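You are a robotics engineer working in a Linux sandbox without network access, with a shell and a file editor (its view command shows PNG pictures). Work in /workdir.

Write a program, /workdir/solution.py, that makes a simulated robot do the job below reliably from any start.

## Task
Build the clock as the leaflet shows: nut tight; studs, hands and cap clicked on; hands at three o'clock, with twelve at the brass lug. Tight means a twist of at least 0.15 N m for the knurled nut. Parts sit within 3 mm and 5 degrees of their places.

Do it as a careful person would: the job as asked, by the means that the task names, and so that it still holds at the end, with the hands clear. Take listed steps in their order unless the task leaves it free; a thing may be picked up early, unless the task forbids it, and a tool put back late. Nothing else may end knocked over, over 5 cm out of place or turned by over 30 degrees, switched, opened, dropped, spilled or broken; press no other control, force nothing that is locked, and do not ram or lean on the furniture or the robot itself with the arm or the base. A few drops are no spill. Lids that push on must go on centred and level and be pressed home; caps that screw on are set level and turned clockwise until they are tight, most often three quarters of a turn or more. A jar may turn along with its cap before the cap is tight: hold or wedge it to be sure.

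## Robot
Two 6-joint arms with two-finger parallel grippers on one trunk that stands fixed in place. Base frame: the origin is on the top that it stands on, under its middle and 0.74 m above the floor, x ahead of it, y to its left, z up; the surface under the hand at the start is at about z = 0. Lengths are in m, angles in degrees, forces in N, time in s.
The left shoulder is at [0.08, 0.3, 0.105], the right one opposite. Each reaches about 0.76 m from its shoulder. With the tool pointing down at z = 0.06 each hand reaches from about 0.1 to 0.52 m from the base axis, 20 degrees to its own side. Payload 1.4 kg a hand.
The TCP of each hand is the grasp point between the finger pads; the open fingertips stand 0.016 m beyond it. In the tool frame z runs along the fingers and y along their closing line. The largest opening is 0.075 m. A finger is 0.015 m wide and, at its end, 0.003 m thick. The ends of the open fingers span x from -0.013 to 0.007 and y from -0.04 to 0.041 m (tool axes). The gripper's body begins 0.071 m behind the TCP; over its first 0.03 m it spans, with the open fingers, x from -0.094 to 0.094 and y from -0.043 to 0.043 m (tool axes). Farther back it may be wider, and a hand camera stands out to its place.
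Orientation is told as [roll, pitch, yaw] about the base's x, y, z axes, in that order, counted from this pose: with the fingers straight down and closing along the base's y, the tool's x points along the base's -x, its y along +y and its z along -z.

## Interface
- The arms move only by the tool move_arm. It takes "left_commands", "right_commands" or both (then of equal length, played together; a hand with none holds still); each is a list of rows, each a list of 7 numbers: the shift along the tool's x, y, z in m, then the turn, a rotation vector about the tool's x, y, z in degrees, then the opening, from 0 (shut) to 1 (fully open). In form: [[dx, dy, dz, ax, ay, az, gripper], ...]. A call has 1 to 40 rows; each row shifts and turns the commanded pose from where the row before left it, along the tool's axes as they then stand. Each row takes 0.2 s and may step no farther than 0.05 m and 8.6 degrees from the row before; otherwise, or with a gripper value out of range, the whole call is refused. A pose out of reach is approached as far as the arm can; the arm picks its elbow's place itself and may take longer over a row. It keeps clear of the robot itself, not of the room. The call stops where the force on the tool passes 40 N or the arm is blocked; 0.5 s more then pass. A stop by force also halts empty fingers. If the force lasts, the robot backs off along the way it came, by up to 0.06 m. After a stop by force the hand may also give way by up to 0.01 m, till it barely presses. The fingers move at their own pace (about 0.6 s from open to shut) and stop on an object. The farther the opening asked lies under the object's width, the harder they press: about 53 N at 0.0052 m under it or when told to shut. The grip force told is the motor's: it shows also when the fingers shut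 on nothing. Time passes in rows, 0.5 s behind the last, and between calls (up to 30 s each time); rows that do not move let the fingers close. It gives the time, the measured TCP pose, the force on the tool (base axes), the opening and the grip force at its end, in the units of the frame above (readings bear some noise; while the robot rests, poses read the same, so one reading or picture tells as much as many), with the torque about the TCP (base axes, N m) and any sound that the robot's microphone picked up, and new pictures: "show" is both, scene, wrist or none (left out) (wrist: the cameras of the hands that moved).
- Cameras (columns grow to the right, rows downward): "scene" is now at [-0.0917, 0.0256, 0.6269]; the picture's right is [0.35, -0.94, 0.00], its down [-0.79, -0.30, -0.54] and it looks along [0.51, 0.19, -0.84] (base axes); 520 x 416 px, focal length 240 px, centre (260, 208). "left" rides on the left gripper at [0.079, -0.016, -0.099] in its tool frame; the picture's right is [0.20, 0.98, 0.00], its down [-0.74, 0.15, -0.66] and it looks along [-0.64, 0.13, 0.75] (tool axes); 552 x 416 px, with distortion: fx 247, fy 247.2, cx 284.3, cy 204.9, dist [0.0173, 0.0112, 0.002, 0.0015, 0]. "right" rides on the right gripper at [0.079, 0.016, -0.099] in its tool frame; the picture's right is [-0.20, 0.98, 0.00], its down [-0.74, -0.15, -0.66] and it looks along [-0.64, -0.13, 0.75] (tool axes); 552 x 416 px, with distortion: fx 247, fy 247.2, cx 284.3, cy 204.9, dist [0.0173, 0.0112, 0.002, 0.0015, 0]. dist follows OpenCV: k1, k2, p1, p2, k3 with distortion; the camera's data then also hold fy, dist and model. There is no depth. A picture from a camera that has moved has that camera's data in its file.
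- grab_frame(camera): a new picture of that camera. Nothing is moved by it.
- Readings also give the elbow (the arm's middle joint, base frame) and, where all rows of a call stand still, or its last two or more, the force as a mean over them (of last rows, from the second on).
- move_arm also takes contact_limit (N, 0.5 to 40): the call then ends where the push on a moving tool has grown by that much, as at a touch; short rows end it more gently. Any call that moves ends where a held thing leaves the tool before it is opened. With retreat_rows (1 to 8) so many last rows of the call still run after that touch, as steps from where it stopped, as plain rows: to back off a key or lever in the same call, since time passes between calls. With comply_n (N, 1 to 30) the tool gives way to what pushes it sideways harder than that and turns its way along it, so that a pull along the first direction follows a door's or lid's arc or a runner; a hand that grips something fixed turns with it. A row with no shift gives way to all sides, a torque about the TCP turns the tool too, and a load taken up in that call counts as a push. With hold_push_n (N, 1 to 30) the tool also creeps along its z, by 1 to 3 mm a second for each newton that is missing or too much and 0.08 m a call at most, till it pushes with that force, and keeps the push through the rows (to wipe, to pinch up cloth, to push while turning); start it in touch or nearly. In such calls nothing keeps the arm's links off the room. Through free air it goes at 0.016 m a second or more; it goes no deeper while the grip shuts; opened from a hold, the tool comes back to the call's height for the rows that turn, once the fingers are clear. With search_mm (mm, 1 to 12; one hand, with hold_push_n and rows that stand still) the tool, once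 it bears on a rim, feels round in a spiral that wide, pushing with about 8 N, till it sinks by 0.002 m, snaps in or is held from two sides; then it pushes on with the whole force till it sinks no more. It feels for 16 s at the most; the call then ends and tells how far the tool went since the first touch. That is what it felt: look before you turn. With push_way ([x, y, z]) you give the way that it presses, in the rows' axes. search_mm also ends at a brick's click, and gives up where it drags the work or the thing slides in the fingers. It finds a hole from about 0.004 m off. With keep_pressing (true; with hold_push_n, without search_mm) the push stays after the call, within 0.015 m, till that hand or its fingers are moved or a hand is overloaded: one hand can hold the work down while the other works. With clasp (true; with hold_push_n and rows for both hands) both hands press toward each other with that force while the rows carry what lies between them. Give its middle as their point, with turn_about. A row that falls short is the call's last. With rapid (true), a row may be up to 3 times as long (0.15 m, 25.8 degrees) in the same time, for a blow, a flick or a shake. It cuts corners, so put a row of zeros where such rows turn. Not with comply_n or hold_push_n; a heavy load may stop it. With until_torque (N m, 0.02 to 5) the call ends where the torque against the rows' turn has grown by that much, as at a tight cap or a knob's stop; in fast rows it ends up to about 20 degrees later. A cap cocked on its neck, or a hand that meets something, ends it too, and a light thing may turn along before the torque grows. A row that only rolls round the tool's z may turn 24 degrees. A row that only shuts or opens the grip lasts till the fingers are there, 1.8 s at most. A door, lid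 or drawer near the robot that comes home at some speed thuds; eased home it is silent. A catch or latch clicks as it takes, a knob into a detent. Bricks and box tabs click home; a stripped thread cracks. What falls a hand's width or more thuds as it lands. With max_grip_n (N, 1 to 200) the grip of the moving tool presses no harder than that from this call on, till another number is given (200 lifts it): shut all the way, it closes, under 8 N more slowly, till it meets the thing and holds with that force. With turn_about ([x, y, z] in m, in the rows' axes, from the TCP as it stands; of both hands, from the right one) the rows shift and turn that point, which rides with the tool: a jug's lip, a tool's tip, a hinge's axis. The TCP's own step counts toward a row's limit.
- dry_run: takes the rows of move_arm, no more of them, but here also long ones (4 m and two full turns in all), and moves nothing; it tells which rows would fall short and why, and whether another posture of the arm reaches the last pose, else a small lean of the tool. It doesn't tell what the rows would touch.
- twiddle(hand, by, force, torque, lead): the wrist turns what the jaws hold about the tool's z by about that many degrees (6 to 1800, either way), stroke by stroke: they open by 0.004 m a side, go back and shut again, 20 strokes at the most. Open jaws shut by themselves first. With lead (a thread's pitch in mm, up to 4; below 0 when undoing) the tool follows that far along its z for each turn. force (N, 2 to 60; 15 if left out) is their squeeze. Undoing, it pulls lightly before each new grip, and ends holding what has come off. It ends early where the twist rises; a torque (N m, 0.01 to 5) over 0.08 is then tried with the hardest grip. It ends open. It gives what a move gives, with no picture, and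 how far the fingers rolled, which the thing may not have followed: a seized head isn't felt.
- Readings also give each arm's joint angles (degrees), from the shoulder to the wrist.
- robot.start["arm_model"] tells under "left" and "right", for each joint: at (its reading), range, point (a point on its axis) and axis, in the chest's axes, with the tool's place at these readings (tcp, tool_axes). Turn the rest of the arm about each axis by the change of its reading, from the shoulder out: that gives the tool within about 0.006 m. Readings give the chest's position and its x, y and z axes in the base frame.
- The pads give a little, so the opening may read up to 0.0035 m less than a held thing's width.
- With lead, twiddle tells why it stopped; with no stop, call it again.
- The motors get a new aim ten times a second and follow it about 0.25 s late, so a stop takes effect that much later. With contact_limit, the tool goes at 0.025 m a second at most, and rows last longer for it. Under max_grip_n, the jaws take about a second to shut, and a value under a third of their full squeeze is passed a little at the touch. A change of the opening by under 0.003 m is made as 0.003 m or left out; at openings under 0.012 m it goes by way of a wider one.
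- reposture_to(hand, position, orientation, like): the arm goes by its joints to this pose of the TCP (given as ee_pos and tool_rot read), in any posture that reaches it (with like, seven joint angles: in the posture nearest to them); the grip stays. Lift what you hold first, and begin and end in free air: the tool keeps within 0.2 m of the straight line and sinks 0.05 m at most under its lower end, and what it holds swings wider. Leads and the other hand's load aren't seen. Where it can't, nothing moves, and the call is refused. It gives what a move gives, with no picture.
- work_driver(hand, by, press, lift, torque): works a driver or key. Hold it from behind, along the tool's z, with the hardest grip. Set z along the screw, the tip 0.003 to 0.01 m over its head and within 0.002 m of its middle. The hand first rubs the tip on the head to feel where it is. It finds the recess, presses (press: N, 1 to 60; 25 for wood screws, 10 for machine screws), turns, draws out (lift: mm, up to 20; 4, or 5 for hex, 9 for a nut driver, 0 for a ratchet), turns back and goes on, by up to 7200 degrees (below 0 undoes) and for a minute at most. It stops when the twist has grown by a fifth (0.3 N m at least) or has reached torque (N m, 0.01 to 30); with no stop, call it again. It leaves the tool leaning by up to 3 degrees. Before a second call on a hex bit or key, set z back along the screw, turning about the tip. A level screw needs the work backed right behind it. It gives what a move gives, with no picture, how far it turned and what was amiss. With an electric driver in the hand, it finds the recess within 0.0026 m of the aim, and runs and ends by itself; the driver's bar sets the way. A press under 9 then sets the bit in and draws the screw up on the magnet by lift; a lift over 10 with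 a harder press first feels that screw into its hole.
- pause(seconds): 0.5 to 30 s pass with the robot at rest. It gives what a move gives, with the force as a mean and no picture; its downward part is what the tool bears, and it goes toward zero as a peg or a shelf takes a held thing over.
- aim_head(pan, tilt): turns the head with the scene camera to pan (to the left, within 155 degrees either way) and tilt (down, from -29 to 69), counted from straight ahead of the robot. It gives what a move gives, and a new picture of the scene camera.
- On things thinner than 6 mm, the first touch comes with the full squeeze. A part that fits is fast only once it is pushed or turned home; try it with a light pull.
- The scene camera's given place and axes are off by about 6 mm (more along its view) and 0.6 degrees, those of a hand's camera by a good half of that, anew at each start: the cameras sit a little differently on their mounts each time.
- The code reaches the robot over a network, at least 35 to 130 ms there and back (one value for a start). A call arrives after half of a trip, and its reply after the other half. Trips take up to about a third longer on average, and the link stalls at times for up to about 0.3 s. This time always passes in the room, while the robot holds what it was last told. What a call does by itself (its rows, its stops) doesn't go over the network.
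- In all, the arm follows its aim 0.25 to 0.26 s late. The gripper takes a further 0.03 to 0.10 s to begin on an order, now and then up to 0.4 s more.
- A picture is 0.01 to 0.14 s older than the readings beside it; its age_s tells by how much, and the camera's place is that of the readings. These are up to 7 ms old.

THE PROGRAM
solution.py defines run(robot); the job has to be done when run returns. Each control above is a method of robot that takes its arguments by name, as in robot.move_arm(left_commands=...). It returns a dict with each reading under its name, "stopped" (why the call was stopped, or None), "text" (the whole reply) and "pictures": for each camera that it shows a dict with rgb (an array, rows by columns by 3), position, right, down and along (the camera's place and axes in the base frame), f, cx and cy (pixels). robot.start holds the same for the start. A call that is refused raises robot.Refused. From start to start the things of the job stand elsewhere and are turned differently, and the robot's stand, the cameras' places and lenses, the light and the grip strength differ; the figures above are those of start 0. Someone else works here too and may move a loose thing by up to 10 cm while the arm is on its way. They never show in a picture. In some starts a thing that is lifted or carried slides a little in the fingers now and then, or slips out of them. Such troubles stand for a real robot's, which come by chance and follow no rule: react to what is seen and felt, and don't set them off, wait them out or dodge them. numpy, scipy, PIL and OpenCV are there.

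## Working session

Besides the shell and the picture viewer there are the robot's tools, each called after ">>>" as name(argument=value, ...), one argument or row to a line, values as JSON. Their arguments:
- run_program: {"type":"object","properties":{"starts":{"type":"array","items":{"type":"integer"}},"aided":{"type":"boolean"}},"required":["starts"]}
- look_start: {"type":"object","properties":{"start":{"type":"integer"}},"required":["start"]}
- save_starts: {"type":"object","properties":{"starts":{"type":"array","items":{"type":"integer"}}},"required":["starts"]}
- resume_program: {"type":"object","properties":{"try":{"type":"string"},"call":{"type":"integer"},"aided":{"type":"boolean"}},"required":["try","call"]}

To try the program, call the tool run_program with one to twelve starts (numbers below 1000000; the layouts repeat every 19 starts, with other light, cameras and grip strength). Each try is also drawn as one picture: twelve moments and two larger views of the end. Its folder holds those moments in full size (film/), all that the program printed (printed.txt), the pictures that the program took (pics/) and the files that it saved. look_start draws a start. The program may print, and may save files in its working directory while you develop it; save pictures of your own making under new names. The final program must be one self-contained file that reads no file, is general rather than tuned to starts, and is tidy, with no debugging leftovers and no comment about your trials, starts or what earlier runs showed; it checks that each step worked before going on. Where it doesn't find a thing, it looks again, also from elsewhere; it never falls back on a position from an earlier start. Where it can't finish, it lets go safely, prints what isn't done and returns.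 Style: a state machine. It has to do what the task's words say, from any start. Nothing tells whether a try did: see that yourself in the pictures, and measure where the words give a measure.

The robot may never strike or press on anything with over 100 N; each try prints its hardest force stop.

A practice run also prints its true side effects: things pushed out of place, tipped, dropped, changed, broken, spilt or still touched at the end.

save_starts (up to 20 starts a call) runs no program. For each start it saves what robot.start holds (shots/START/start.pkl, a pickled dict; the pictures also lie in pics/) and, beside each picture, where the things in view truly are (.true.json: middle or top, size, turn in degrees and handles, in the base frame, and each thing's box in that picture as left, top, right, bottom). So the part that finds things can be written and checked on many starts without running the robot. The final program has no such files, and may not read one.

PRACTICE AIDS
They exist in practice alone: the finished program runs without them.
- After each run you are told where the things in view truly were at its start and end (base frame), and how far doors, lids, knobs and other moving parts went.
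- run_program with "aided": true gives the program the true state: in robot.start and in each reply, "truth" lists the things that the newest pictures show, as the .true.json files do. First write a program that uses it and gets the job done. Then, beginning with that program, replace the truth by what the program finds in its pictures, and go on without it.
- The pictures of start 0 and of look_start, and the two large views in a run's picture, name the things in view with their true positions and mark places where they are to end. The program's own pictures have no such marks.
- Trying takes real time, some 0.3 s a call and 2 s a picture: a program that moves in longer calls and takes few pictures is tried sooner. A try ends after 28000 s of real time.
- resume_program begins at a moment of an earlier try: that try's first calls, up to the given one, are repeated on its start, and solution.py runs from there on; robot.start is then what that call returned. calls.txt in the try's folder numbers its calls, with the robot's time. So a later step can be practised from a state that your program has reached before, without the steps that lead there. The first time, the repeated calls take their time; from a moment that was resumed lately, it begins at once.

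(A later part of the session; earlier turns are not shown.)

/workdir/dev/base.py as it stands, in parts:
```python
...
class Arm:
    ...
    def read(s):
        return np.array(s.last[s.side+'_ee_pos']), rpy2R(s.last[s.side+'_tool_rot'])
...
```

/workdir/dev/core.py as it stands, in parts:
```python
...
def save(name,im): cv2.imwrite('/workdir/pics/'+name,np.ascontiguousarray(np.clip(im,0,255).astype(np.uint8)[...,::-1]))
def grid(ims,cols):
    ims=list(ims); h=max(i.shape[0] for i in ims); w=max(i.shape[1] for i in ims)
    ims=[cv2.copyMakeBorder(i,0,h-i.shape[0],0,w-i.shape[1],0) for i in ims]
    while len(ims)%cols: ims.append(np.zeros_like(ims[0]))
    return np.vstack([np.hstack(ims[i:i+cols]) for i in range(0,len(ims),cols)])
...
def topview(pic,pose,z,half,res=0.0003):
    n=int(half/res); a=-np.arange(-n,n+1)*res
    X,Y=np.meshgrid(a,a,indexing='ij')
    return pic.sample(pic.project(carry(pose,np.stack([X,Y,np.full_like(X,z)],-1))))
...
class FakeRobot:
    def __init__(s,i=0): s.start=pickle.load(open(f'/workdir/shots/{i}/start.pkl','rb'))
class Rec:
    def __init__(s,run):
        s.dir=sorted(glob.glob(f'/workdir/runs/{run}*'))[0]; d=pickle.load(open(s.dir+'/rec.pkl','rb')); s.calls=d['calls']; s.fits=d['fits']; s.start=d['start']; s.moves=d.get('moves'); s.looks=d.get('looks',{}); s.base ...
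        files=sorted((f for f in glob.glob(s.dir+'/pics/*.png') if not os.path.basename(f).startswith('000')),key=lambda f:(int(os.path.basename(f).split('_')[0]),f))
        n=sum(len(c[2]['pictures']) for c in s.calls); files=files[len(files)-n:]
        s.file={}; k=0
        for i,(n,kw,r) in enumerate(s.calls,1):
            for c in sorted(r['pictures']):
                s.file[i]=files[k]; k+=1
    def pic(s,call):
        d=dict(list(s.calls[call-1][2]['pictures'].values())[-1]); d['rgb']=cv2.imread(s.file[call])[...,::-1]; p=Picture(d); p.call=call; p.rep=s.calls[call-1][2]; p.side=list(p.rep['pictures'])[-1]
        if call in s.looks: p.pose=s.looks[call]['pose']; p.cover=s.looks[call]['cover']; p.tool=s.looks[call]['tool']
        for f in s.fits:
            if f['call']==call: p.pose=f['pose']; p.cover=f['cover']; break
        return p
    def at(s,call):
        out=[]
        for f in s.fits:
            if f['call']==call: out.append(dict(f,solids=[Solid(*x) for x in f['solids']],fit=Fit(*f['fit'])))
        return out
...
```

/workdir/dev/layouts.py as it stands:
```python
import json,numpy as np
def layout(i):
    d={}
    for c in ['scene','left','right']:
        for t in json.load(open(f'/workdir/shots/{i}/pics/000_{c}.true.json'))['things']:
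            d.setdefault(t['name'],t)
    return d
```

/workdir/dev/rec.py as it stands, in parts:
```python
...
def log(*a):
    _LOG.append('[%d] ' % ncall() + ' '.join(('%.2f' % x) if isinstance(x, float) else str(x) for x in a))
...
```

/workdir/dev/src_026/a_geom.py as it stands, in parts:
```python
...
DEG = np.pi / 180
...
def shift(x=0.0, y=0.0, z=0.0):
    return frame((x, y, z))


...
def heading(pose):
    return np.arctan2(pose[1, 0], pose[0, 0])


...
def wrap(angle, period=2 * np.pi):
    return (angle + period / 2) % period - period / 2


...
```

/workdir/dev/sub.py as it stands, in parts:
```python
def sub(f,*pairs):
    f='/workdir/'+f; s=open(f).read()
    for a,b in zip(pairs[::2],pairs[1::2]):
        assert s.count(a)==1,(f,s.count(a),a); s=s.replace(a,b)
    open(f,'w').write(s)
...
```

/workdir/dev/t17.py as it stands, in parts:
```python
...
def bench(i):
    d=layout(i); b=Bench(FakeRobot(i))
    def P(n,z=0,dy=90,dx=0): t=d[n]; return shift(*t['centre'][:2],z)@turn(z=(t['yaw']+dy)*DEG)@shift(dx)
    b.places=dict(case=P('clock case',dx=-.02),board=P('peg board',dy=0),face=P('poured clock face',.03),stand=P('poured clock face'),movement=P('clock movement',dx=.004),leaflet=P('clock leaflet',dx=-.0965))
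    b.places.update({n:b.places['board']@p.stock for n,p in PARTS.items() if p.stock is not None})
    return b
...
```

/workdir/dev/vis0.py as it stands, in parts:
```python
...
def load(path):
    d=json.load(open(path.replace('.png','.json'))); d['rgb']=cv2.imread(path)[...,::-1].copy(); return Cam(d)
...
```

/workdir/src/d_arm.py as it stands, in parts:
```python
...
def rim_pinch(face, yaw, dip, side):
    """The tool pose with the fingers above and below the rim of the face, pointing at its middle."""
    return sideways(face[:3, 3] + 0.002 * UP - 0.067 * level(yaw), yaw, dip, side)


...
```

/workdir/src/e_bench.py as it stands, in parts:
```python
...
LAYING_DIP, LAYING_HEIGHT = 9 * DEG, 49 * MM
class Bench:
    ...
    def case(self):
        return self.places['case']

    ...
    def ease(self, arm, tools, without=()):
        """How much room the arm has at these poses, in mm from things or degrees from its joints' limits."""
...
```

```bash
cd /workdir && cat dev/core.py dev/show.py dev/t23.py dev/t17.py dev/sub.py; ls runs | tail -15; ls runs/027_start1 | head -80 | tr '\n' ' '; ls shots | tr '\n' ' '
```

```text
import sys,pickle,json,glob,os
sys.path.insert(0,'/workdir/dev')
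def _load(*names):
    for n in names: exec(compile(open(f'/workdir/src/{n}.py').read(),f'/workdir/src/{n}.py','exec'),globals())
_load(*sorted(os.path.basename(f)[:-3] for f in glob.glob('/workdir/src/*.py')))
np.set_printoptions(suppress=True,linewidth=200,precision=4)
from base import rpy2R, R2rpy, Kin as OldKin
def save(name,im): cv2.imwrite('/workdir/pics/'+name,np.ascontiguousarray(np.clip(im,0,255).astype(np.uint8)[...,::-1]))
def grid(ims,cols):
    ims=list(ims); h=max(i.shape[0] for i in ims); w=max(i.shape[1] for i in ims)
    ims=[cv2.copyMakeBorder(i,0,h-i.shape[0],0,w-i.shape[1],0) for i in ims]
    while len(ims)%cols: ims.append(np.zeros_like(ims[0]))
    return np.vstack([np.hstack(ims[i:i+cols]) for i in range(0,len(ims),cols)])
def logs(run): return pickle.load(open(f'/workdir/runs/{run}/log.pkl','rb'))
def shots(d,side,tag):
    for e in d['L' if side=='left' else 'R']:
        if e.get('tag')==tag and side in e['rep']['pictures']:
            r=e['rep']; c=Picture(r['pictures'][side]); c.rep=r; c.side=side
            c.tool=frame(r[side+'_ee_pos'],rpy2R(r[side+'_tool_rot'])); c.q=np.radians(r[side+'_joint angles'])[[0,1,3,4,5,6]]; c.opening=r[side+'_opening']
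            yield c
def overlay(pic,items,scale=3,box=None,pad=15,rot=True,ground='table'):
    "items: list of (solids,pose)"
    im=cv2.resize(np.clip(pic.rgb*1.15,0,255).astype(np.uint8),None,fx=scale,fy=scale,interpolation=cv2.INTER_CUBIC); allp=[]
    for solids,pose in items:
        e=visible_edges(pic,solids,pose,ground)
        if e is None: continue
        o,pl=edge_offsets(pic,e,e.pixels,1); allp.append(e.pixels)
        for u,oo,p in zip(e.pixels,o,pl):
            col=(0,255,255) if abs(oo)<0.6 and p>0.4 else (255,255,0) if abs(oo)<1.2 and p>0.4 else (255,0,255)
            cv2.circle(im,tuple(np.round(((u+.5)*scale-.5)*16).astype(int)),12,col,-1,cv2.LINE_AA,4)
    if box is None and allp:
        a=np.concatenate(allp); box=np.r_[a.min(0)-pad,a.max(0)+pad]
    if box is not None:
        b=(np.maximum(box,0)*scale).astype(int); im=im[b[1]:b[3],b[0]:b[2]]
    return np.ascontiguousarray(im[::-1,::-1] if rot else im)
def topview(pic,pose,z,half,res=0.0003):
    n=int(half/res); a=-np.arange(-n,n+1)*res
    X,Y=np.meshgrid(a,a,indexing='ij')
    return pic.sample(pic.project(carry(pose,np.stack([X,Y,np.full_like(X,z)],-1))))
def carry(pose, points): return np.asarray(points, float)[...,:3] @ pose[:3, :3].T + pose[:3, 3]
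def calib(model,P,free,views,spread,iters=4,window=1.5,ground='table',verbose=True):
    "views: list of [pic,pose,(prior pose)]; model(P,pic)->solids"
    P=dict(P); spread=np.asarray(spread,float)
    for it in range(iters):
        H=np.eye(len(free))*0.02; g=np.zeros(len(free)); Q=[]
        for v in views:
            p=v[0]; S=model(P,p)
            f=fit_model(p,S,v[2] if len(v)>2 else v[1],spread,ground=ground); v[1]=f.pose; Q.append(f.quality)
            D=[model({**P,k:P[k]+0.01},p) for k in free]
            S2=[s._replace(corners=np.hstack([s.corners]+[(d[i].corners-s.corners)/0.01 for d in D])) for i,s in enumerate(S)]
            e=visible_edges(p,S2,f.pose,ground)
            if e is None: continue
            o,pl=edge_offsets(p,e,e.pixels,window); X=e.points[:,:3]
            J=[(p.project(carry(nudge(f.pose,0.01*u*spread),X))-e.pixels)/0.01 for u in np.eye(6)]
            J+=[(p.project(carry(f.pose,X+0.01*e.points[:,3+3*k:6+3*k]))-e.pixels)/0.01 for k in range(len(free))]
            J=np.einsum('nk,jnk->nj',e.normals,np.array(J)); w=pl**2/(1+(o/(0.6*window))**2)**2
            A=J.T*w@J; b=J.T@(w*o); A[:6,:6]+=np.eye(6)
            if len(v)>2: b[:6]-=difference(v[2],f.pose)/spread
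            K=A[6:,:6]@np.linalg.inv(A[:6,:6]); H+=A[6:,6:]-K@A[:6,6:]; g+=b[6:]-K@b[:6]
        dx=np.linalg.solve(H,g)
        for k,x in zip(free,dx): P[k]+=float(np.clip(x*1.3,-1.5,1.5))
        if verbose and (it==iters-1 or it==0): print('q',np.mean(Q).round(3),np.min(Q).round(2),{k:round(P[k],2) for k in free})
    return P
def paints(views,model,names=None):
    acc={}
    for v in views:
        p=v[0]; S=model(p); lab=np.zeros((p.height,p.width),np.uint8)
        for n,s in enumerate(S,1): fill(lab,silhouette(p,carry(v[1],s.corners),np.ptp(s.corners[:,2])==0)[1],n)
        if p.cover: lab[cover_mask(p)]=255
        for n,s in enumerate(S,1):
            m=cv2.erode((lab==n).astype(np.uint8),np.ones((3,3)))>0
            if m.sum()>3: acc.setdefault(s.paint,[]).append(np.median(p.rgb[m],0))
    for k,a in acc.items(): print(k,np.percentile(a,[10,50,90],axis=0).round().astype(int).tolist())
RUN5=['005_start0','005_start7','005_start1','005_start3','005_start9','005_start13']
class FakeRobot:
    def __init__(s,i=0): s.start=pickle.load(open(f'/workdir/shots/{i}/start.pkl','rb'))
class Rec:
    def __init__(s,run):
        s.dir=sorted(glob.glob(f'/workdir/runs/{run}*'))[0]; d=pickle.load(open(s.dir+'/rec.pkl','rb')); s.calls=d['calls']; s.fits=d['fits']; s.start=d['start']; s.moves=d.get('moves'); s.looks=d.get('looks',{}); s.base=d.get('base',0); s.calls=[('',{},{'pictures':{}})]*s.base+s.calls
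        files=sorted((f for f in glob.glob(s.dir+'/pics/*.png') if not os.path.basename(f).startswith('000')),key=lambda f:(int(os.path.basename(f).split('_')[0]),f))
        n=sum(len(c[2]['pictures']) for c in s.calls); files=files[len(files)-n:]
        s.file={}; k=0
        for i,(n,kw,r) in enumerate(s.calls,1):
            for c in sorted(r['pictures']):
                s.file[i]=files[k]; k+=1
    def pic(s,call):
        d=dict(list(s.calls[call-1][2]['pictures'].values())[-1]); d['rgb']=cv2.imread(s.file[call])[...,::-1]; p=Picture(d); p.call=call; p.rep=s.calls[call-1][2]; p.side=list(p.rep['pictures'])[-1]
        if call in s.looks: p.pose=s.looks[call]['pose']; p.cover=s.looks[call]['cover']; p.tool=s.looks[call]['tool']
        for f in s.fits:
            if f['call']==call: p.pose=f['pose']; p.cover=f['cover']; break
        return p
    def at(s,call):
        out=[]
        for f in s.fits:
            if f['call']==call: out.append(dict(f,solids=[Solid(*x) for x in f['solids']],fit=Fit(*f['fit'])))
        return out
    def show(s,call,scale=2.5,which=None,**k):
        p=s.pic(call); fs=s.at(call)
        if which is not None: fs=[fs[i] for i in which]
        im=overlay(p,[(f['solids'],f['fit'].pose) for f in fs],scale,**k); cv2.putText(im,str(call),(4,14),0,0.5,(255,255,0),1); return im
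    def truth(s,call,name):
        return [t for t in s.calls[call-1][2].get('truth') or [] if t['name']==name]
def checkpoint(path):
    "load a job checkpoint offline"
    class U(pickle.Unpickler):
        def persistent_load(s,i): return None if i=='robot' else i[1] if isinstance(i,tuple) else globals()[i]
        def find_class(s,m,n): return globals()[n] if n in ('Solid','Fit','Part','State') else super().find_class(m,n)
    return U(open(glob.glob('/workdir/runs/'+path)[0],'rb')).load()[0]
def log(*a): print(*[('%.2f'%x) if isinstance(x,float) else x for x in a])
def pp(pose): return '%s %s' % ((pose[:3, 3] / MM).round(1), Rotation.from_matrix(pose[:3, :3]).as_euler('xyz', degrees=True).round(1))
def near(*a): return ''
from core import *
import argparse
a=argparse.ArgumentParser(); a.add_argument('run'); a.add_argument('calls',type=int,nargs='+'); a.add_argument('-c',type=int,default=3); a.add_argument('-s',type=float,default=2.5); a.add_argument('-b',type=int,nargs=4); a.add_argument('-n',action='store_true'); a.add_argument('-w',type=int,nargs='+'); a.add_argument('-p',type=int,default=15)
a=a.parse_args(); r=Rec(a.run)
save('a.png',grid([r.show(c,a.s,[] if a.n else a.w,box=None if a.b is None else np.array(a.b),pad=a.p) for c in a.calls],a.c))
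from core import *
import sys
def crop(r,call,which=-1,half=40,scale=4,ov=True):
    p=r.pic(call); fs=r.at(call); f=fs[which]
    S=[s for s in f['solids'] if s.traced]; c=p.project(carry(f['guess'],np.vstack([s.corners for s in S]))).mean(0)
    box=np.r_[c-half,c+half]
    im=overlay(p,[(f['solids'],f['fit'].pose)] if ov else [],scale,box=box); cv2.putText(im,'%s %d %.2f'%(r.dir[-7:],call,f['fit'].quality),(4,14),0,0.5,(255,255,0),1); return im
if __name__=='__main__':
    ims=[]
    for a in sys.argv[1:]:
        run,calls=a.split(':'); r=Rec(run)
        for c in calls.split(','):
            c,w=(c.split('/')+['-1'])[:2]; ims.append(crop(r,int(c),int(w)))
    save('a.png',grid(ims,4))
import core
from core import *
from layouts import layout
import time
from multiprocessing import Pool
def bench(i):
    d=layout(i); b=Bench(FakeRobot(i))
    def P(n,z=0,dy=90,dx=0): t=d[n]; return shift(*t['centre'][:2],z)@turn(z=(t['yaw']+dy)*DEG)@shift(dx)
    b.places=dict(case=P('clock case',dx=-.02),board=P('peg board',dy=0),face=P('poured clock face',.03),stand=P('poured clock face'),movement=P('clock movement',dx=.004),leaflet=P('clock leaflet',dx=-.0965))
    b.places.update({n:b.places['board']@p.stock for n,p in PARTS.items() if p.stock is not None})
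    return b
def one(i):
    out=[]; core.log=lambda *a: out.append(' '.join(map(str,a)))
    b=bench(i); t0=time.time(); s=''
    for n in PARTS:
        try:
            if n=='face': b.plan_face()
            else:
                arm,g,h=b.plan_pick(n); s+=' %s:%s%s%s'%(n[:4],arm.side[0],'' if h is None else '>',('%.0f'%(180-tilt(g)/DEG)) if tilt(g)<179*DEG else '')
                if n=='movement' and h is not None: s+=str((h[:2,3]/MM).round())
        except Setback as e: s+=' [%s]'%e
        b.fitted.append(n); b.places.pop(n,None)
    return '%d %s %.0fs\n     %s'%(i,s,time.time()-t0,out)
if __name__=='__main__':
    for r in Pool(4).imap(one,range(19)): print(r)
def sub(f,*pairs):
    f='/workdir/'+f; s=open(f).read()
    for a,b in zip(pairs[::2],pairs[1::2]):
        assert s.count(a)==1,(f,s.count(a),a); s=s.replace(a,b)
    open(f,'w').write(s)
def between(f,a,b,new):
    f='/workdir/'+f; s=open(f).read(); i=s.index(a); j=s.index(b,i) if b else len(s); open(f,'w').write(s[:i]+new+s[j:])
026_start5
026_start6
026_start7
027_start0
027_start1
027_start10
027_start12
027_start16
027_start2
027_start3
027_start5
027_start6
027_start7
027_start8
027_start9
calls.txt ck_0_SURVEY.pkl ck_130_TURN_FACE.pkl ck_132_CHOOSE.pkl ck_132_PICK.pkl ck_146_SET_ON.pkl ck_24_CHOOSE.pkl ck_24_FIND.pkl ck_30_RECOVER.pkl ck_333_RECOVER.pkl ck_334_HAND_OVER.pkl ck_341_PICK.pkl ck_359_SET_ON.pkl ck_377_LET_GO.pkl ck_381_INSPECT.pkl ck_383_RECOVER.pkl ck_394_FINISH.pkl ck_3_CALIBRATE.pkl ck_43_FIND.pkl ck_45_PICK.pkl ck_55_HAND_OVER.pkl ck_61_PICK.pkl ck_77_SET_ON.pkl ck_81_LET_GO.pkl ck_85_INSPECT.pkl ck_87_CHOOSE.pkl ck_87_FIND.pkl ck_89_LIFT_FACE.pkl ck_96_LAY_FACE.pkl film film.png log.txt pics printed.txt rec.pkl solution.py 0 1 10 11 12 13 14 15 16 17 18 2 3 4 5 6 7 8 9 
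```

View /workdir/start0/pics/000_scene.png

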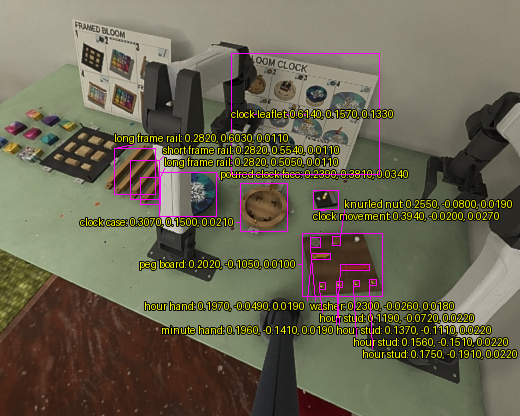

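```bash
cd /workdir && python - <<'E'
import re,glob
for d in ['027_start1','027_start5','027_start9','027_start12']:
    seq=[];tag=''
    for l in open(f'runs/{d}/log.txt'):
        if '=====' in l: tag=' '.join(l.split()[2:-1])
        m=re.search(r'touch ([\d.]+) (-?[\d.]+) \[(.*)\]',l)
        if m: seq.append('%s:%.1f/%.1f'%(m[1][:-3],float(m[2]),eval(m[3])[2]))
        elif seq and ('ground off' in l or 'probed' in l or 'SETBACK' in l or ' put' in l or 'see ' in l): print(d[4:],tag[:16],' '.join(seq),'|',' '.join(l.split()[1:4])[:24]); seq=[]
E
```

```text
start1 HAND_OVER moveme 0:2.2/1.2 2:4.1/2.2 | put right tip
start1 PICK movement 0:0.9/0.5 2:1.2/0.5 4:2.7/1.9 6:4.5/4.4 | ground off 2.46
start1 PICK washer 0:-0.2/0.2 2:1.4/-0.7 4:3.0/1.5 6:5.1/4.0 | ground off 2.98
start1 SET_ON washer 0:2.6/1.5 2:4.5/4.3 | probed 1.48
start1 HAND_OVER washer 0:0.7/-0.1 2:2.8/3.0 4:4.6/5.2 | put left tip
start1 PICK washer 0:-1.0/-0.4 2:0.8/2.1 4:2.8/3.3 6:4.7/6.8 | ground off 2.67
start1 SET_ON washer 0:2.5/3.1 2:4.3/3.5 | probed 1.36
start5 HAND_OVER moveme 0:0.6/3.4 2:2.4/1.5 4:4.6/2.6 | put right tip
start5 PICK movement 0:0.2/1.0 2:2.1/1.3 4:3.9/4.6 | ground off 3.82
start5 PICK washer 0:1.7/0.2 2:2.7/0.6 4:2.5/0.4 6:3.6/2.2 | ground off 1.57
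start5 SET_ON washer 0:2.4/2.6 2:4.3/4.9 | probed 1.32
start9 HAND_OVER moveme 0:0.3/-1.5 2:2.1/1.8 4:4.0/2.6 | put right tip
start9 PICK movement 0:0.4/1.2 2:2.1/4.7 4:4.2/4.8 | ground off 4.15
start9 PICK washer 0:0.9/-0.5 2:1.9/-0.3 4:1.7/0.4 6:1.9/1.6 8:3.5/2.6 | ground off -0.59
start9 SET_ON washer 0:3.5/4.2 | probed 2.49
start9 PICK nut 0:1.0/0.5 2:0.6/0.5 4:1.2/1.6 6:2.5/0.4 8:4.4/2.6 | ground off 0.34
start9 HAND_OVER nut 0:0.7/0.3 2:2.0/2.8 4:3.8/2.8 | put right tip
start9 PICK nut 0:0.3/-0.2 2:1.9/3.0 4:3.9/1.9 | ground off 3.80
start9 SET_ON nut 0:2.5/4.9 2:4.4/5.6 | probed 1.37
start9 PICK stud at 12 0:1.9/1.0 2:0.8/-0.3 4:1.4/2.1 6:3.1/3.2 8:5.0/2.9 | ground off 0.97
start9 SET_ON stud at 1 0:2.5/1.5 2:4.4/3.7 | probed 1.37
start9 PICK stud at 3 0:2.7/0.2 2:2.7/0.6 4:3.2/0.0 | ground off 3.15
start9 PICK stud at 3 0:0.7/-0.2 2:0.1/0.0 4:0.8/-0.6 6:2.9/2.6 8:4.7/3.7 | ground off 0.64
start9 SET_ON stud at 3 0:3.2/3.4 | probed 2.20
start9 PICK stud at 6 0:-1.8/-0.8 2:0.1/0.0 4:1.4/2.5 6:3.3/3.1 | ground off 1.22
start9 SET_ON stud at 6 0:1.9/2.3 2:3.9/3.5 | probed 0.89
start9 PICK stud at 9 0:1.3/0.5 2:3.2/2.2 4:5.0/4.2 | ground off 4.94
start9 SET_ON stud at 9 0:3.5/4.7 | probed 2.55
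start9 PICK hour hand 0:0.1/0.9 2:0.5/-0.4 4:1.0/2.8 6:3.4/1.5 | ground off 1.23
start9 SET_ON hour hand 0:2.7/1.8 2:4.7/2.0 | probed 1.73
start9 PICK minute hand 0:1.8/1.2 2:1.4/0.4 4:1.7/0.9 6:3.6/2.3 | ground off 1.44
start9 HAND_OVER minute 0:0.4/0.9 2:2.1/2.7 4:3.9/4.0 | put right tip
start9 PICK minute hand 0:0.7/2.3 2:2.5/2.4 4:4.5/3.0 | ground off 4.54
start9 SET_ON minute ha 0:3.0/1.8 2:4.8/4.9 | probed 1.81
start9 PICK cap 0:3.9/-0.2 | ground off 7.85
start9 PICK cap 0:1.4/1.6 2:1.1/-0.5 4:1.4/0.7 6:2.5/0.3 8:3.1/1.6 10:5.0/2.2 | ground off -1.10
start9 PICK cap 0:0.8/0.6 2:2.3/0.3 4:1.6/0.0 6:2.3/-0.7 8:3.7/0.1 | ground off -0.40
start9 HAND_OVER cap 0:1.6/0.2 2:2.2/1.7 4:4.0/1.8 | put right tip
start9 PICK cap 0:1.4/3.5 2:3.3/2.1 | ground off 5.23
start9 SET_ON cap 0:1.8/0.5 2:3.7/2.6 | probed 0.69
start12 HAND_OVER moveme 0:-1.4/-1.1 2:-0.7/0.3 4:0.2/1.6 6:1.9/2.9 8:4.1/3.2 | put left tip
start12 PICK movement 0:1.1/0.3 2:1.2/-0.2 4:1.9/-0.5 6:0.4/0.6 8:2.2/1.7 10:3.9/3.1 | ground off -2.22
start12 PICK washer 0:1.4/0.5 2:0.3/0.4 4:1.0/1.2 6:2.7/2.5 8:4.7/4.5 | ground off 0.59
start12 SET_ON washer 0:2.5/2.8 2:4.5/5.0 | probed 1.47
start12 PICK nut 0:0.2/-0.7 2:1.7/0.5 4:2.1/0.7 6:2.9/1.6 8:4.8/3.0 | ground off 0.68
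start12 SET_ON nut 0:2.9/3.1 2:4.8/5.1 | probed 1.81
start12 PICK stud at 12 0:-0.1/0.3 2:0.2/1.0 4:1.1/1.9 6:2.9/2.7 8:4.8/3.5 | ground off 0.76
start12 SET_ON stud at 1 0:3.0/1.5 2:4.7/3.4 | probed 1.67
start12 PICK stud at 3 0:0.3/0.9 2:0.2/-0.7 4:0.4/1.7 6:2.2/1.9 8:4.0/3.5 | ground off -0.08
start12 SET_ON stud at 3 0:2.3/2.8 2:3.9/4.1 | probed 0.89
start12 PICK stud at 6 0:-3.4/0.4 2:-1.2/1.6 4:0.6/1.5 6:2.4/2.3 8:4.3/2.9 | ground off 0.26
start12 SET_ON stud at 6 0:3.1/3.2 2:5.0/5.7 | probed 2.00
start12 PICK stud at 9 0:-3.1/2.2 2:-1.2/1.2 4:0.7/3.6 6:2.1/5.2 8:4.2/3.5 | ground off 0.13
start12 SET_ON stud at 9 0:2.6/4.9 2:4.5/4.5 | probed 1.53
start12 PICK hour hand 0:-1.1/0.5 2:-0.4/1.4 4:0.5/3.3 6:2.5/2.7 8:4.2/4.8 | ground off 0.17
start12 SET_ON hour hand 0:3.0/3.6 2:4.9/2.9 | probed 1.88
start12 PICK minute hand 0:-0.4/0.2 2:0.1/1.7 4:0.8/3.2 6:2.7/4.8 8:4.6/5.0 | ground off 0.50
start12 HAND_OVER minute 0:0.4/0.4 2:0.2/1.3 4:0.5/0.8 6:1.1/0.2 8:1.6/1.7 10:3.4/2.2 | put right tip
start12 PICK minute hand 0:0.3/0.7 2:-0.3/-0.8 4:0.4/0.6 6:2.2/2.6 8:4.2/3.7 | ground off 0.23
start12 SET_ON minute ha 0:1.9/2.7 2:3.5/4.7 | probed 0.52
start12 PICK cap 0:-2.4/0.4 2:-1.8/1.1 4:-0.2/2.6 6:1.9/3.8 8:3.8/4.0 | ground off -0.30
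start12 SET_ON cap 0:3.3/3.1 | probed 2.34
```

```bash
cd /workdir/dev && cat > t27.py <<'E'
from core import *
import re
ims=[]
for d in sorted(glob.glob('/workdir/runs/027_*')):
    r=Rec(os.path.basename(d)+'/' if False else os.path.basename(d)) if False else None
    r=Rec(os.path.basename(d)+'/')if False else None
    class R(Rec): pass
    import core
    r=Rec.__new__(Rec); g=glob.glob; core.glob.glob=lambda p: [d] if p.endswith('*') and 'pics' not in p else g(p); r.__init__('x'); core.glob.glob=g
    L=open(d+'/log.txt').read()
    m=re.search(r'\[(\d+)\] inspect washer ([\d.]+)',L)
    if not m: continue
    c=int(m[1]); p=r.pic(c); f=r.at(c)[-1]
    im=topview(p,f['guess'],0.003,0.03,0.00025); im=np.ascontiguousarray(im*1.2); cv2.putText(im,d[-7:]+' '+m[2],(4,14),0,0.5,(255,255,0),1); ims.append(im)
save('a.png',grid(ims,4))
E
python t27.py; python - <<'E'
import sys; sys.path.insert(0,'/workdir/dev')
from sub import *
sub('dev/core.py',"s.dir=sorted(glob.glob(f'/workdir/runs/{run}*'))[0]","s.dir=sorted(glob.glob(f'/workdir/runs/{run}')or glob.glob(f'/workdir/runs/{run}*'))[0]")
E
```

```text
(no output)
```

View /workdir/pics/a.png

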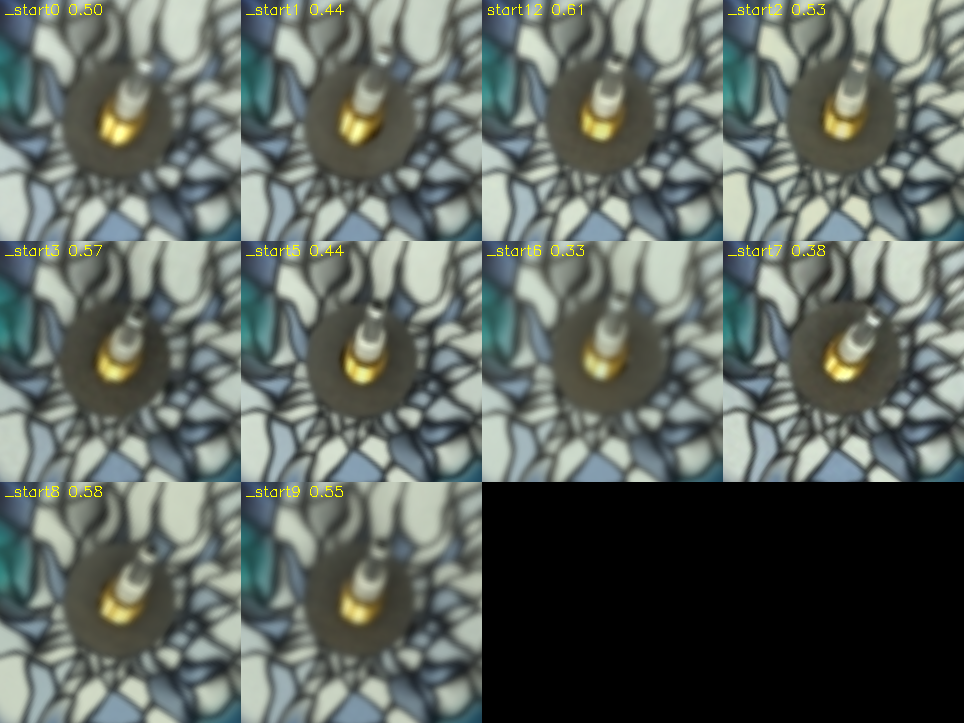

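```bash
cd /workdir/dev && cat layouts.py | head -30; python - <<'E'
from layouts import layout
import json,glob,numpy as np
for i in range(19):
    d=layout(i); s=''
    for n in ('clock case','poured clock face','peg board','clock movement'): s+=' %s %s %d'%(n.split()[-1],(np.array(d[n]['centre'][:2])*1000).round().astype(int).tolist(),d[n]['yaw'])
    rails=set()
    for f in glob.glob(f'/workdir/shots/{i}/**/*.true.json',recursive=True):
        j=json.load(open(f)); j=j if isinstance(j,list) else j.get('things',j)
        for t in j:
            if 'rail' in t['name']: rails.add((round(t['centre'][1]*1000),round(t['centre'][0]*1000),t['yaw']))
    print(i,s,sorted(rails)[:1])
E
timeout 500 python t17.py
```

```text
import json,numpy as np
def layout(i):
    d={}
    for c in ['scene','left','right']:
        for t in json.load(open(f'/workdir/shots/{i}/pics/000_{c}.true.json'))['things']:
            d.setdefault(t['name'],t)
    return d
0  case [307, 150] -90 face [239, 381] -89 board [202, -105] -65 movement [394, -20] 31 [(505, 282, 0.0)]
1  case [357, 150] -90 face [325, 348] -82 board [307, -60] -83 movement [462, -32] 131 [(505, 332, 0.0)]
2  case [357, 150] -90 face [338, 364] -79 board [245, -40] -97 movement [462, -90] -168 [(505, 332, 0.0)]
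3  case [357, 100] -90 face [220, 310] -79 board [401, -124] -92 movement [494, 43] -174 [(455, 332, 0.0)]
4  case [357, 150] -90 face [326, 346] -90 board [180, -62] -119 movement [384, -111] -22 [(505, 332, 0.0)]
5  case [357, 150] -90 face [242, 386] -89 board [244, -45] -100 movement [492, -46] 103 [(505, 332, 0.0)]
6  case [357, 150] -90 face [386, 338] -80 board [224, -102] -82 movement [467, -94] -7 [(505, 332, 0.0)]
7  case [307, 50] -90 face [220, 245] -78 board [235, -205] -117 movement [408, -195] -5 [(405, 282, 0.0)]
8  case [307, 100] -90 face [219, 314] -91 board [252, -142] -96 movement [478, -108] -165 [(455, 282, 0.0)]
9  case [357, 150] -90 face [317, 363] -100 board [363, -40] -86 movement [305, -196] -59 [(505, 332, 0.0)]
10  case [357, 100] -90 face [250, 294] -105 board [368, -184] -95 movement [148, 34] 43 [(455, 332, 0.0)]
11  case [357, 150] -90 face [387, 367] -99 board [318, -85] -71 movement [500, 4] 25 [(505, 332, 0.0)]
12  case [357, 150] -90 face [256, 348] -70 board [180, -78] -58 movement [444, 20] 175 [(505, 332, 0.0)]
13  case [357, 150] -90 face [375, 345] -79 board [306, -48] -98 movement [272, -272] 63 [(505, 332, 0.0)]
14  case [357, 150] -90 face [328, 367] -105 board [268, -68] -74 movement [476, 7] 138 [(505, 332, 0.0)]
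15  case [307, 150] -90 face [283, 364] -103 board [260, -56] -102 movement [163, -226] 16 [(505, 282, 0.0)]
16  case [357, 150] -90 face [372, 354] -61 board [247, -117] -60 movement [417, -27] 163 [(505, 332, 0.0)]
17  case [357, 100] -90 face [265, 317] -78 board [258, -163] -91 movement [405, -120] -138 [(455, 332, 0.0)]
18  case [307, 150] -90 face [246, 358] -64 board [162, -54] -105 movement [394, -43] 42 [(505, 282, 0.0)]
0  move:r>[330.   0.] wash:l nut:l stud:l stud:l stud:l stud:r> hour:l minu:r> cap:r> 8s
     ["face plans [(13, 'right', -1, 92, 24, 91), (13, 'right', -1, 88, 28, 87), (13, 'right', -1, 96, 28, 95), (14, 'right', 1, 112, 24, 111)]"]
1  move:r>[190. 120.] wash:l nut:l stud:l stud:l stud:l stud:l hour:l minu:r> cap:r> 9s
     ["face plans [(13, 'right', -1, 56, 24, 48), (15, 'right', -1, 56, 28, 48), (18, 'right', -1, 56, 19, 48), (19, 'right', -1, 52, 24, 44)]"]
2  move:r>[150. 130.] wash:l nut:l stud:l stud:l stud:l stud:l hour:l minu:r> cap:l 9s
     ["face plans [(16, 'right', 1, 100, 28, 89), (16, 'right', -1, 76, 24, 65), (17, 'right', -1, 56, 19, 45), (18, 'right', 1, 96, 28, 85)]"]
3  move:l>20[240. -65.] wash:r> nut:r> stud:l stud:r> stud:r> stud:r> hour:r> minu:r> cap:r> 13s
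     ["face plans [(10, 'right', 1, 72, 14, 61), (10, 'right', 1, 76, 19, 65), (11, 'right', 1, 76, 14, 65), (11, 'right', -1, 88, 19, 77)]"]
4  move:r>[150. 130.] wash:l nut:l stud:l stud:l stud:l stud:l hour:l minu:r> cap:l 9s
     ["face plans [(14, 'right', -1, 56, 24, 56), (16, 'right', -1, 56, 28, 56), (18, 'right', -1, 52, 24, 52), (18, 'right', -1, 56, 19, 56)]"]
5  move:r>10[150. 130.] wash:l nut:l stud:l stud:l stud:l stud:l hour:l minu:r> cap:l 10s
     ["face plans [(9, 'right', -1, 84, 24, 83), (11, 'right', -1, 84, 19, 83), (11, 'right', -1, 84, 14, 83), (13, 'right', -1, 80, 19, 79)]"]
6  move:r>[190. 120.] wash:l nut:l stud:l stud:l stud:l stud:r> hour:l minu:r> cap:r> 10s
     ["face plans [(19, 'right', 1, 36, 24, 26), (19, 'right', 1, 36, 28, 26), (20, 'right', 1, 40, 24, 30), (21, 'right', 1, 40, 28, 30)]"]
7  move:r>[145. 100.] wash:r> nut:r> stud:l stud:l stud:r> stud:r> hour:r> minu:r>10 cap:r> 11s
     ["face plans [(23, 'right', -1, 104, 24, 92), (28, 'right', -1, 100, 28, 88), (53, 'right', -1, 96, 24, 88), (53, 'right', -1, 104, 24, 88)]"]
8  move:r>[140. 130.] wash:l nut:r> stud:l stud:l stud:l stud:r> hour:l minu:r> cap:r> 9s
     ["face plans [(14, 'right', -1, 92, 28, 93), (16, 'right', -1, 96, 24, 97), (16, 'right', 1, 76, 28, 77), (17, 'right', -1, 88, 28, 89)]"]
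9  move:r>[190. 120.] wash:l nut:r> stud:l stud:l stud:l stud:l hour:l minu:r> cap:r> 10s
     ["face plans [(12, 'right', -1, 60, 19, 70), (15, 'right', -1, 60, 24, 70), (16, 'right', -1, 56, 24, 66), (16, 'right', 1, 60, 28, 70)]"]
10  move:r>[250. -30.] wash:r> nut:r> stud:l stud:r> stud:r> stud:r> hour:r> minu:r> cap:r> 12s
     ["face plans [(-1, 'right', 1, 56, 14, 71), (1, 'right', 1, 60, 14, 75), (4, 'right', 1, 56, 19, 71), (4, 'right', 1, 60, 19, 75)]"]
11  move:r>20[190. 120.] wash:l nut:l stud:l stud:l stud:l stud:r> hour:l minu:r> cap:r> 11s
     ["face plans [(3, 'right', 1, 24, 14, 33), (8, 'right', 1, 28, 14, 37), (11, 'right', 1, 28, 19, 37), (13, 'right', 1, 88, 28, 97)]"]
12  move:l>[325.   0.] wash:l nut:l stud:l stud:l stud:l stud:l hour:l minu:r> cap:l 10s
     ["face plans [(13, 'right', -1, 76, 24, 56), (14, 'right', -1, 72, 28, 52), (16, 'right', -1, 72, 24, 52), (16, 'right', -1, 76, 28, 56)]"]
13  move:r>[190. 120.] wash:l nut:l stud:l stud:l stud:l stud:l hour:l minu:r> cap:r> 10s
     ["face plans [(17, 'right', 1, 40, 28, 29), (19, 'right', 1, 44, 24, 33), (19, 'right', 1, 40, 24, 29), (20, 'right', 1, 44, 28, 33)]"]
14  move:r>20[190. 120.] wash:l nut:l stud:l stud:l stud:l stud:l hour:l minu:r> cap:r> 11s
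     ["face plans [(11, 'right', -1, 56, 19, 71), (13, 'right', -1, 80, 28, 95), (15, 'right', -1, 56, 24, 71), (15, 'right', -1, 80, 24, 95)]"]
15  move:r>[140. 130.] wash:l nut:l stud:l stud:l stud:l stud:l hour:l minu:r> cap:r> 8s
     ["face plans [(14, 'right', -1, 80, 28, 93), (15, 'right', -1, 76, 28, 89), (16, 'right', -1, 84, 28, 97), (18, 'right', -1, 84, 24, 97)]"]
16  move:r>[190. 120.] wash:l nut:l stud:l stud:l stud:r> stud:r> hour:l minu:r> cap:r> 10s
     ["face plans [(8, 'left', -1, -36, 14, -65), (8, 'left', -1, -32, 14, -61), (11, 'left', -1, -36, 19, -65), (13, 'left', -1, -32, 19, -61)]"]
17  move:r>[190. 120.] wash:l nut:r> stud:l stud:l stud:r> stud:r> hour:r> minu:r> cap:r> 9s
     ["face plans [(13, 'right', -1, 96, 24, 84), (13, 'right', -1, 96, 28, 84), (15, 'right', -1, 92, 28, 80), (15, 'right', -1, 100, 24, 88)]"]
18  move:r>[340.   5.] wash:l nut:l stud:l stud:l stud:l stud:l hour:l minu:r> cap:l 5s
     ["face plans [(17, 'right', 1, 112, 28, 86), (20, 'right', -1, 88, 24, 62), (20, 'right', 1, 116, 24, 90), (21, 'right', 1, 112, 24, 86)]"]
```

```bash
cd /workdir/dev && sed -i 's/^if __name__==.__main__.:$/if __name__=="__main__":/' t17.py && cat > t28.py <<'E'
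from core import *
from t17 import bench
import sys
for i in map(int,sys.argv[1:]):
    b=bench(i); b.fitted.append('movement'); b.places.pop('movement')
    face=b.places['face']; turned=wrap(heading(b.case)-heading(face),np.pi/2); print('layout',i,'turned',turned/DEG)
    base=b.posts
    rails=np.array([(x,b.case[1,3]+0.355+dy,0.012,0.023) for x in np.arange(-0.114,0.115,0.012)+b.case[0,3]-0.025 for dy in (0,0.049,0.098)])
    b.posts=lambda without=(): np.vstack([base(without),rails])
    for arm,side in product((b.right,b.left),(1,-1)):
        out={}
        for y in range(-100,130,4):
            t=rim_pinch(b.case@shift(z=LAYING_HEIGHT+0.012),y*DEG,LAYING_DIP,side); e=b.ease(arm,[t,t@shift(z=-0.03),shift(z=0.045)@t],['case','face'])
            if e>-0.9: out[y]=round(e)
        print(arm.side,side,'lay',out)
        for dip in (14,19,24,28,33,38):
            out={}
            for y in range(-100,130,4):
                p=rim_pinch(face,y*DEG,dip*DEG,side); bf=p@shift(z=-0.035); e=b.ease(arm,[p,bf,shift(z=.07)@p,shift(z=.07)@bf],['face','stand'])
                if e>-0.9: out[y]=round(e)
            if out: print('    dip',dip,out)
E
python t28.py 16 6; grep -h -e "face plans" -e "at rim" -e "face lies" ../runs/027_*/log.txt | cut -c1-110
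```

```text
layout 16 turned -29.000000000000004
right 1 lay {24: 3, 28: 15, 32: 15, 36: 15, 40: 14, 44: 10, 48: 8, 52: 8, 56: 9, 60: 11, 64: 15, 68: 15, 72: 15, 76: 15, 80: 15, 84: 15, 88: 15, 92: 15, 96: 15, 100: 15, 104: 11}
    dip 24 {36: 0, 40: 5, 44: 5, 48: 0, 84: 1, 88: 0, 92: 0, 96: 0}
    dip 28 {32: 1, 36: 4, 40: 9, 44: 7, 48: 3, 52: 0, 80: 3, 84: 6, 88: 8, 92: 8, 96: 6}
    dip 33 {36: 4, 40: 13, 44: 11, 48: 8, 52: 6, 56: 1, 72: 0, 76: 4, 80: 10, 84: 12, 88: 14, 92: 15}
    dip 38 {36: 0, 40: 9, 44: 15, 48: 13, 52: 10, 56: 6, 60: 3, 64: 2, 68: 3, 72: 5, 76: 9, 80: 15, 84: 15, 88: 15}
right -1 lay {44: 9, 48: 15, 52: 15, 56: 12, 60: 9, 64: 8, 68: 8, 72: 10, 76: 13, 80: 15, 84: 15, 88: 15, 92: 15, 96: 15, 100: 6}
    dip 19 {40: 3, 44: 7}
    dip 24 {40: 3, 44: 10, 64: -1, 68: 1, 72: 0}
    dip 28 {40: 4, 44: 13, 48: 3, 64: 6, 68: 9, 72: 6, 76: -1}
    dip 33 {40: 5, 44: 15, 48: 11, 52: 7, 56: 6, 60: 9, 64: 15, 68: 15, 72: 10, 76: 4, 80: 0}
    dip 38 {44: 15, 48: 15, 52: 15, 56: 15, 60: 15, 64: 15, 68: 15, 72: 15, 76: 9, 80: 5, 84: 3, 88: 2, 92: 2}
left 1 lay {}
    dip 24 {36: 0, 40: 4, 44: 4}
    dip 28 {28: 2, 32: 1, 36: 3, 40: 9, 44: 7, 48: 2, 52: -1}
    dip 33 {24: 3, 28: 9, 32: 7, 36: 9, 40: 14, 44: 11, 48: 7, 52: 5, 56: -1}
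    dip 38 {16: 0, 20: 9, 24: 15, 28: 15, 32: 15, 36: 15, 40: 15, 44: 15, 48: 12, 52: 9, 56: 4, 60: 2, 64: 1, 68: 1, 72: 1}
left -1 lay {-76: 1, -72: 6, -68: 6, -64: 8, -60: 3}
    dip 14 {-20: -1}
    dip 19 {-40: 0, -36: 0, -32: 0, -28: 1, -24: 4, -20: 2}
    dip 24 {-44: 4, -40: 8, -36: 8, -32: 8, -28: 9, -24: 12, -20: 5, -16: -1}
    dip 28 {-44: 10, -40: 14, -36: 14, -32: 14, -28: 15, -24: 15, -20: 8, -16: 3, -12: 1, -8: 2}
    dip 33 {-48: 6, -44: 15, -40: 15, -36: 15, -32: 15, -28: 15, -24: 15, -20: 13, -16: 9, -12: 7, -8: 9, -4: 2}
    dip 38 {-52: 2, -48: 10, -44: 15, -40: 15, -36: 15, -32: 15, -28: 15, -24: 15, -20: 15, -16: 15, -12: 15, -8: 15, -4: 15, 0: 8}
layout 6 turned -10.000000000000002
right 1 lay {24: 3, 28: 15, 32: 15, 36: 15, 40: 14, 44: 10, 48: 8, 52: 8, 56: 9, 60: 11, 64: 15, 68: 15, 72: 15, 76: 15, 80: 15, 84: 15, 88: 15, 92: 15, 96: 15, 100: 15, 104: 15}
    dip 14 {20: 3, 24: 0}
    dip 19 {24: 0, 28: 0}
    dip 24 {28: 0, 32: 5, 36: 5, 40: 4}
    dip 28 {32: 4, 36: 11, 40: 7, 76: 1, 80: 4, 84: 2, 88: 3, 92: 1}
    dip 33 {36: 7, 40: 10, 44: 3, 68: 0, 72: 4, 76: 9, 80: 9, 84: 11, 88: 13, 92: 10}
    dip 38 {36: 3, 40: 12, 44: 7, 48: 3, 52: 0, 56: -1, 60: -1, 64: 1, 68: 5, 72: 10, 76: 14, 80: 14, 84: 15, 88: 15}
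right -1 lay {44: 9, 48: 15, 52: 15, 56: 12, 60: 9, 64: 8, 68: 8, 72: 10, 76: 13, 80: 15, 84: 15, 88: 15, 92: 15, 96: 15, 100: 6}
    dip 19 {36: 2, 40: 2}
    dip 24 {36: 6, 40: 4}
    dip 28 {36: 7, 40: 7, 60: 5, 64: 3}
    dip 33 {36: 10, 40: 12, 44: 5, 48: 2, 52: 3, 56: 6, 60: 13, 64: 7, 68: 1}
    dip 38 {40: 15, 44: 13, 48: 11, 52: 12, 56: 15, 60: 15, 64: 11, 68: 6, 72: 2, 76: 0, 84: 0, 88: 2}
left 1 lay {}
    dip 19 {28: -1}
    dip 24 {28: 6, 32: 4, 36: 4, 40: 3}
    dip 28 {24: 6, 28: 12, 32: 11, 36: 10, 40: 6}
    dip 33 {20: 4, 24: 15, 28: 15, 32: 15, 36: 15, 40: 8, 44: 2}
    dip 38 {12: 1, 16: 10, 20: 15, 24: 15, 28: 15, 32: 15, 36: 15, 40: 11, 44: 6, 48: 1, 64: 0, 68: 4}
left -1 lay {-76: 1, -72: 6, -68: 8, -64: 8, -60: 3}
    dip 14 {-28: 0, -24: 4, -20: 5, -16: 0}
    dip 19 {-44: 0, -40: 0, -36: 1, -32: 4, -28: 7, -24: 12, -20: 7, -16: 4}
    dip 24 {-48: 5, -44: 8, -40: 8, -36: 10, -32: 12, -28: 15, -24: 15, -20: 11, -16: 8, -12: 3}
    dip 28 {-48: 11, -44: 14, -40: 15, -36: 15, -32: 15, -28: 15, -24: 15, -20: 15, -16: 13, -12: 10}
    dip 33 {-52: 6, -48: 15, -44: 15, -40: 15, -36: 15, -32: 15, -28: 15, -24: 15, -20: 15, -16: 15, -12: 15, -8: 10}
    dip 38 {-56: 1, -52: 11, -48: 15, -44: 15, -40: 15, -36: 15, -32: 15, -28: 15, -24: 15, -20: 15, -16: 15, -12: 15, -8: 15, -4: 12, 0: 4}
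[82] face plans [(4, 'right', -1, 92, 19, 90), (4, 'right', -1, 96, 19, 94), (6, 'right', -1, 88, 14, 86), (8,
[87] at rim [ 0.66 -0.38 -2.05  0.06 -0.3  -0.04]
[121] face lies [ 2.7 -0.3 24.8] [0.3 0.3 0.9]
[89] face plans [(16, 'right', -1, 52, 28, 45), (19, 'right', 1, 56, 28, 49), (20, 'right', 1, 100, 28, 93), (
[94] at rim [-0.49  1.33 -1.18  0.07 -0.09  0.31]
[132] face lies [ 0.5 -1.3 24.8] [ 0.2  0.2 -0.2]
[113] face plans [(-1, 'right', 1, 60, 14, 75), (1, 'right', 1, 64, 14, 79), (2, 'right', 1, 56, 14, 71), (4, 
[118] at rim [-0.09  1.21 -0.25 -0.21  0.03  0.18]
[151] face lies [ 0.8 -1.1 24.7] [ 0.1  0.2 -0.6]
[89] face plans [(10, 'right', -1, 72, 19, 52), (11, 'right', -1, 72, 24, 52), (11, 'right', -1, 100, 24, 80),
[94] at rim [-1.7   0.42 -1.22  0.26  0.4   0.19]
[130] face lies [ 0.8 -2.2 24.4] [ 0.   0.5 -0.2]
[74] face plans [(11, 'left', -1, -32, 14, -61), (11, 'left', -1, -36, 14, -65), (14, 'left', -1, -28, 14, -57
[78] at rim [-11.82 -15.58  -7.82   3.92  -2.16   1.85]
[94] face plans [(10, 'left', -1, -36, 14, -63), (12, 'left', -1, -32, 14, -59), (12, 'left', -1, -40, 14, -67
[98] at rim [ -9.77 -16.85  -6.75   3.83  -1.94   1.19]
[114] face plans [(9, 'left', -1, -40, 14, -73), (11, 'left', -1, -28, 14, -61), (11, 'left', -1, -36, 14, -69
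[118] at rim [ -9.76 -17.06  -8.12   4.26  -1.86  -0.1 ]
[73] face plans [(6, 'right', -1, 60, 14, 49), (8, 'right', -1, 92, 19, 81), (9, 'right', 1, 100, 24, 89), (9,
[78] at rim [-0.02 -2.79 -2.28  0.42 -0.01  0.11]
[104] face lies [-0.1 -1.3 24.9] [ 0.1  0.2 -0.6]
[86] face plans [(9, 'right', 1, 72, 14, 61), (10, 'right', 1, 68, 14, 57), (10, 'right', 1, 72, 19, 61), (11,
[91] at rim [-0.4   1.3  -1.2  -0.46  0.21 -0.09]
[127] face lies [ 0.6 -1.2 25.1] [ 0.1  0.1 -0. ]
[100] face plans [(-1, 'right', -1, 92, 14, 91), (1, 'right', -1, 100, 14, 99), (2, 'right', -1, 96, 14, 95), 
[105] at rim [ 0.78 -1.46 -1.32  0.28 -0.02 -0.27]
[134] face lies [ 2.5 -0.5 24.7] [0.1 0.2 0.3]
[130] face plans [(22, 'left', -1, -48, 24, -58), (25, 'left', -1, -48, 28, -58), (44, 'left', -1, -40, 14, -5
[134] at rim [-1.96 -4.59 -1.49  0.66 -0.57  0.55]
[167] face lies [-0.4 -1.  24.8] [0.  0.1 0.2]
[122] face plans [(23, 'right', -1, 100, 24, 88), (23, 'right', -1, 100, 28, 88), (52, 'right', -1, 104, 24, 8
[127] at rim [ 0.5  -1.53 -1.44  0.42  0.05 -0.44]
[160] face lies [ 0.9 -0.1 25.1] [0.1 0.1 0.6]
[108] face plans [(14, 'right', -1, 92, 24, 93), (15, 'right', -1, 88, 28, 89), (16, 'right', -1, 88, 24, 89),
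[113] at rim [ 0.71 -0.66 -1.26  0.05  0.14 -0.52]
[143] face lies [ 0.9 -0.8 24.6] [0.2 0.3 0.9]
[72] face plans [(9, 'right', -1, 84, 24, 95), (9, 'right', -1, 64, 14, 75), (11, 'right', -1, 80, 24, 91), (1
[77] at rim [ 1.29 -2.76 -0.87  0.54  0.03 -0.35]
[110] face lies [ 1.2 -0.8 24.5] [0.1 0.1 0.5]
```

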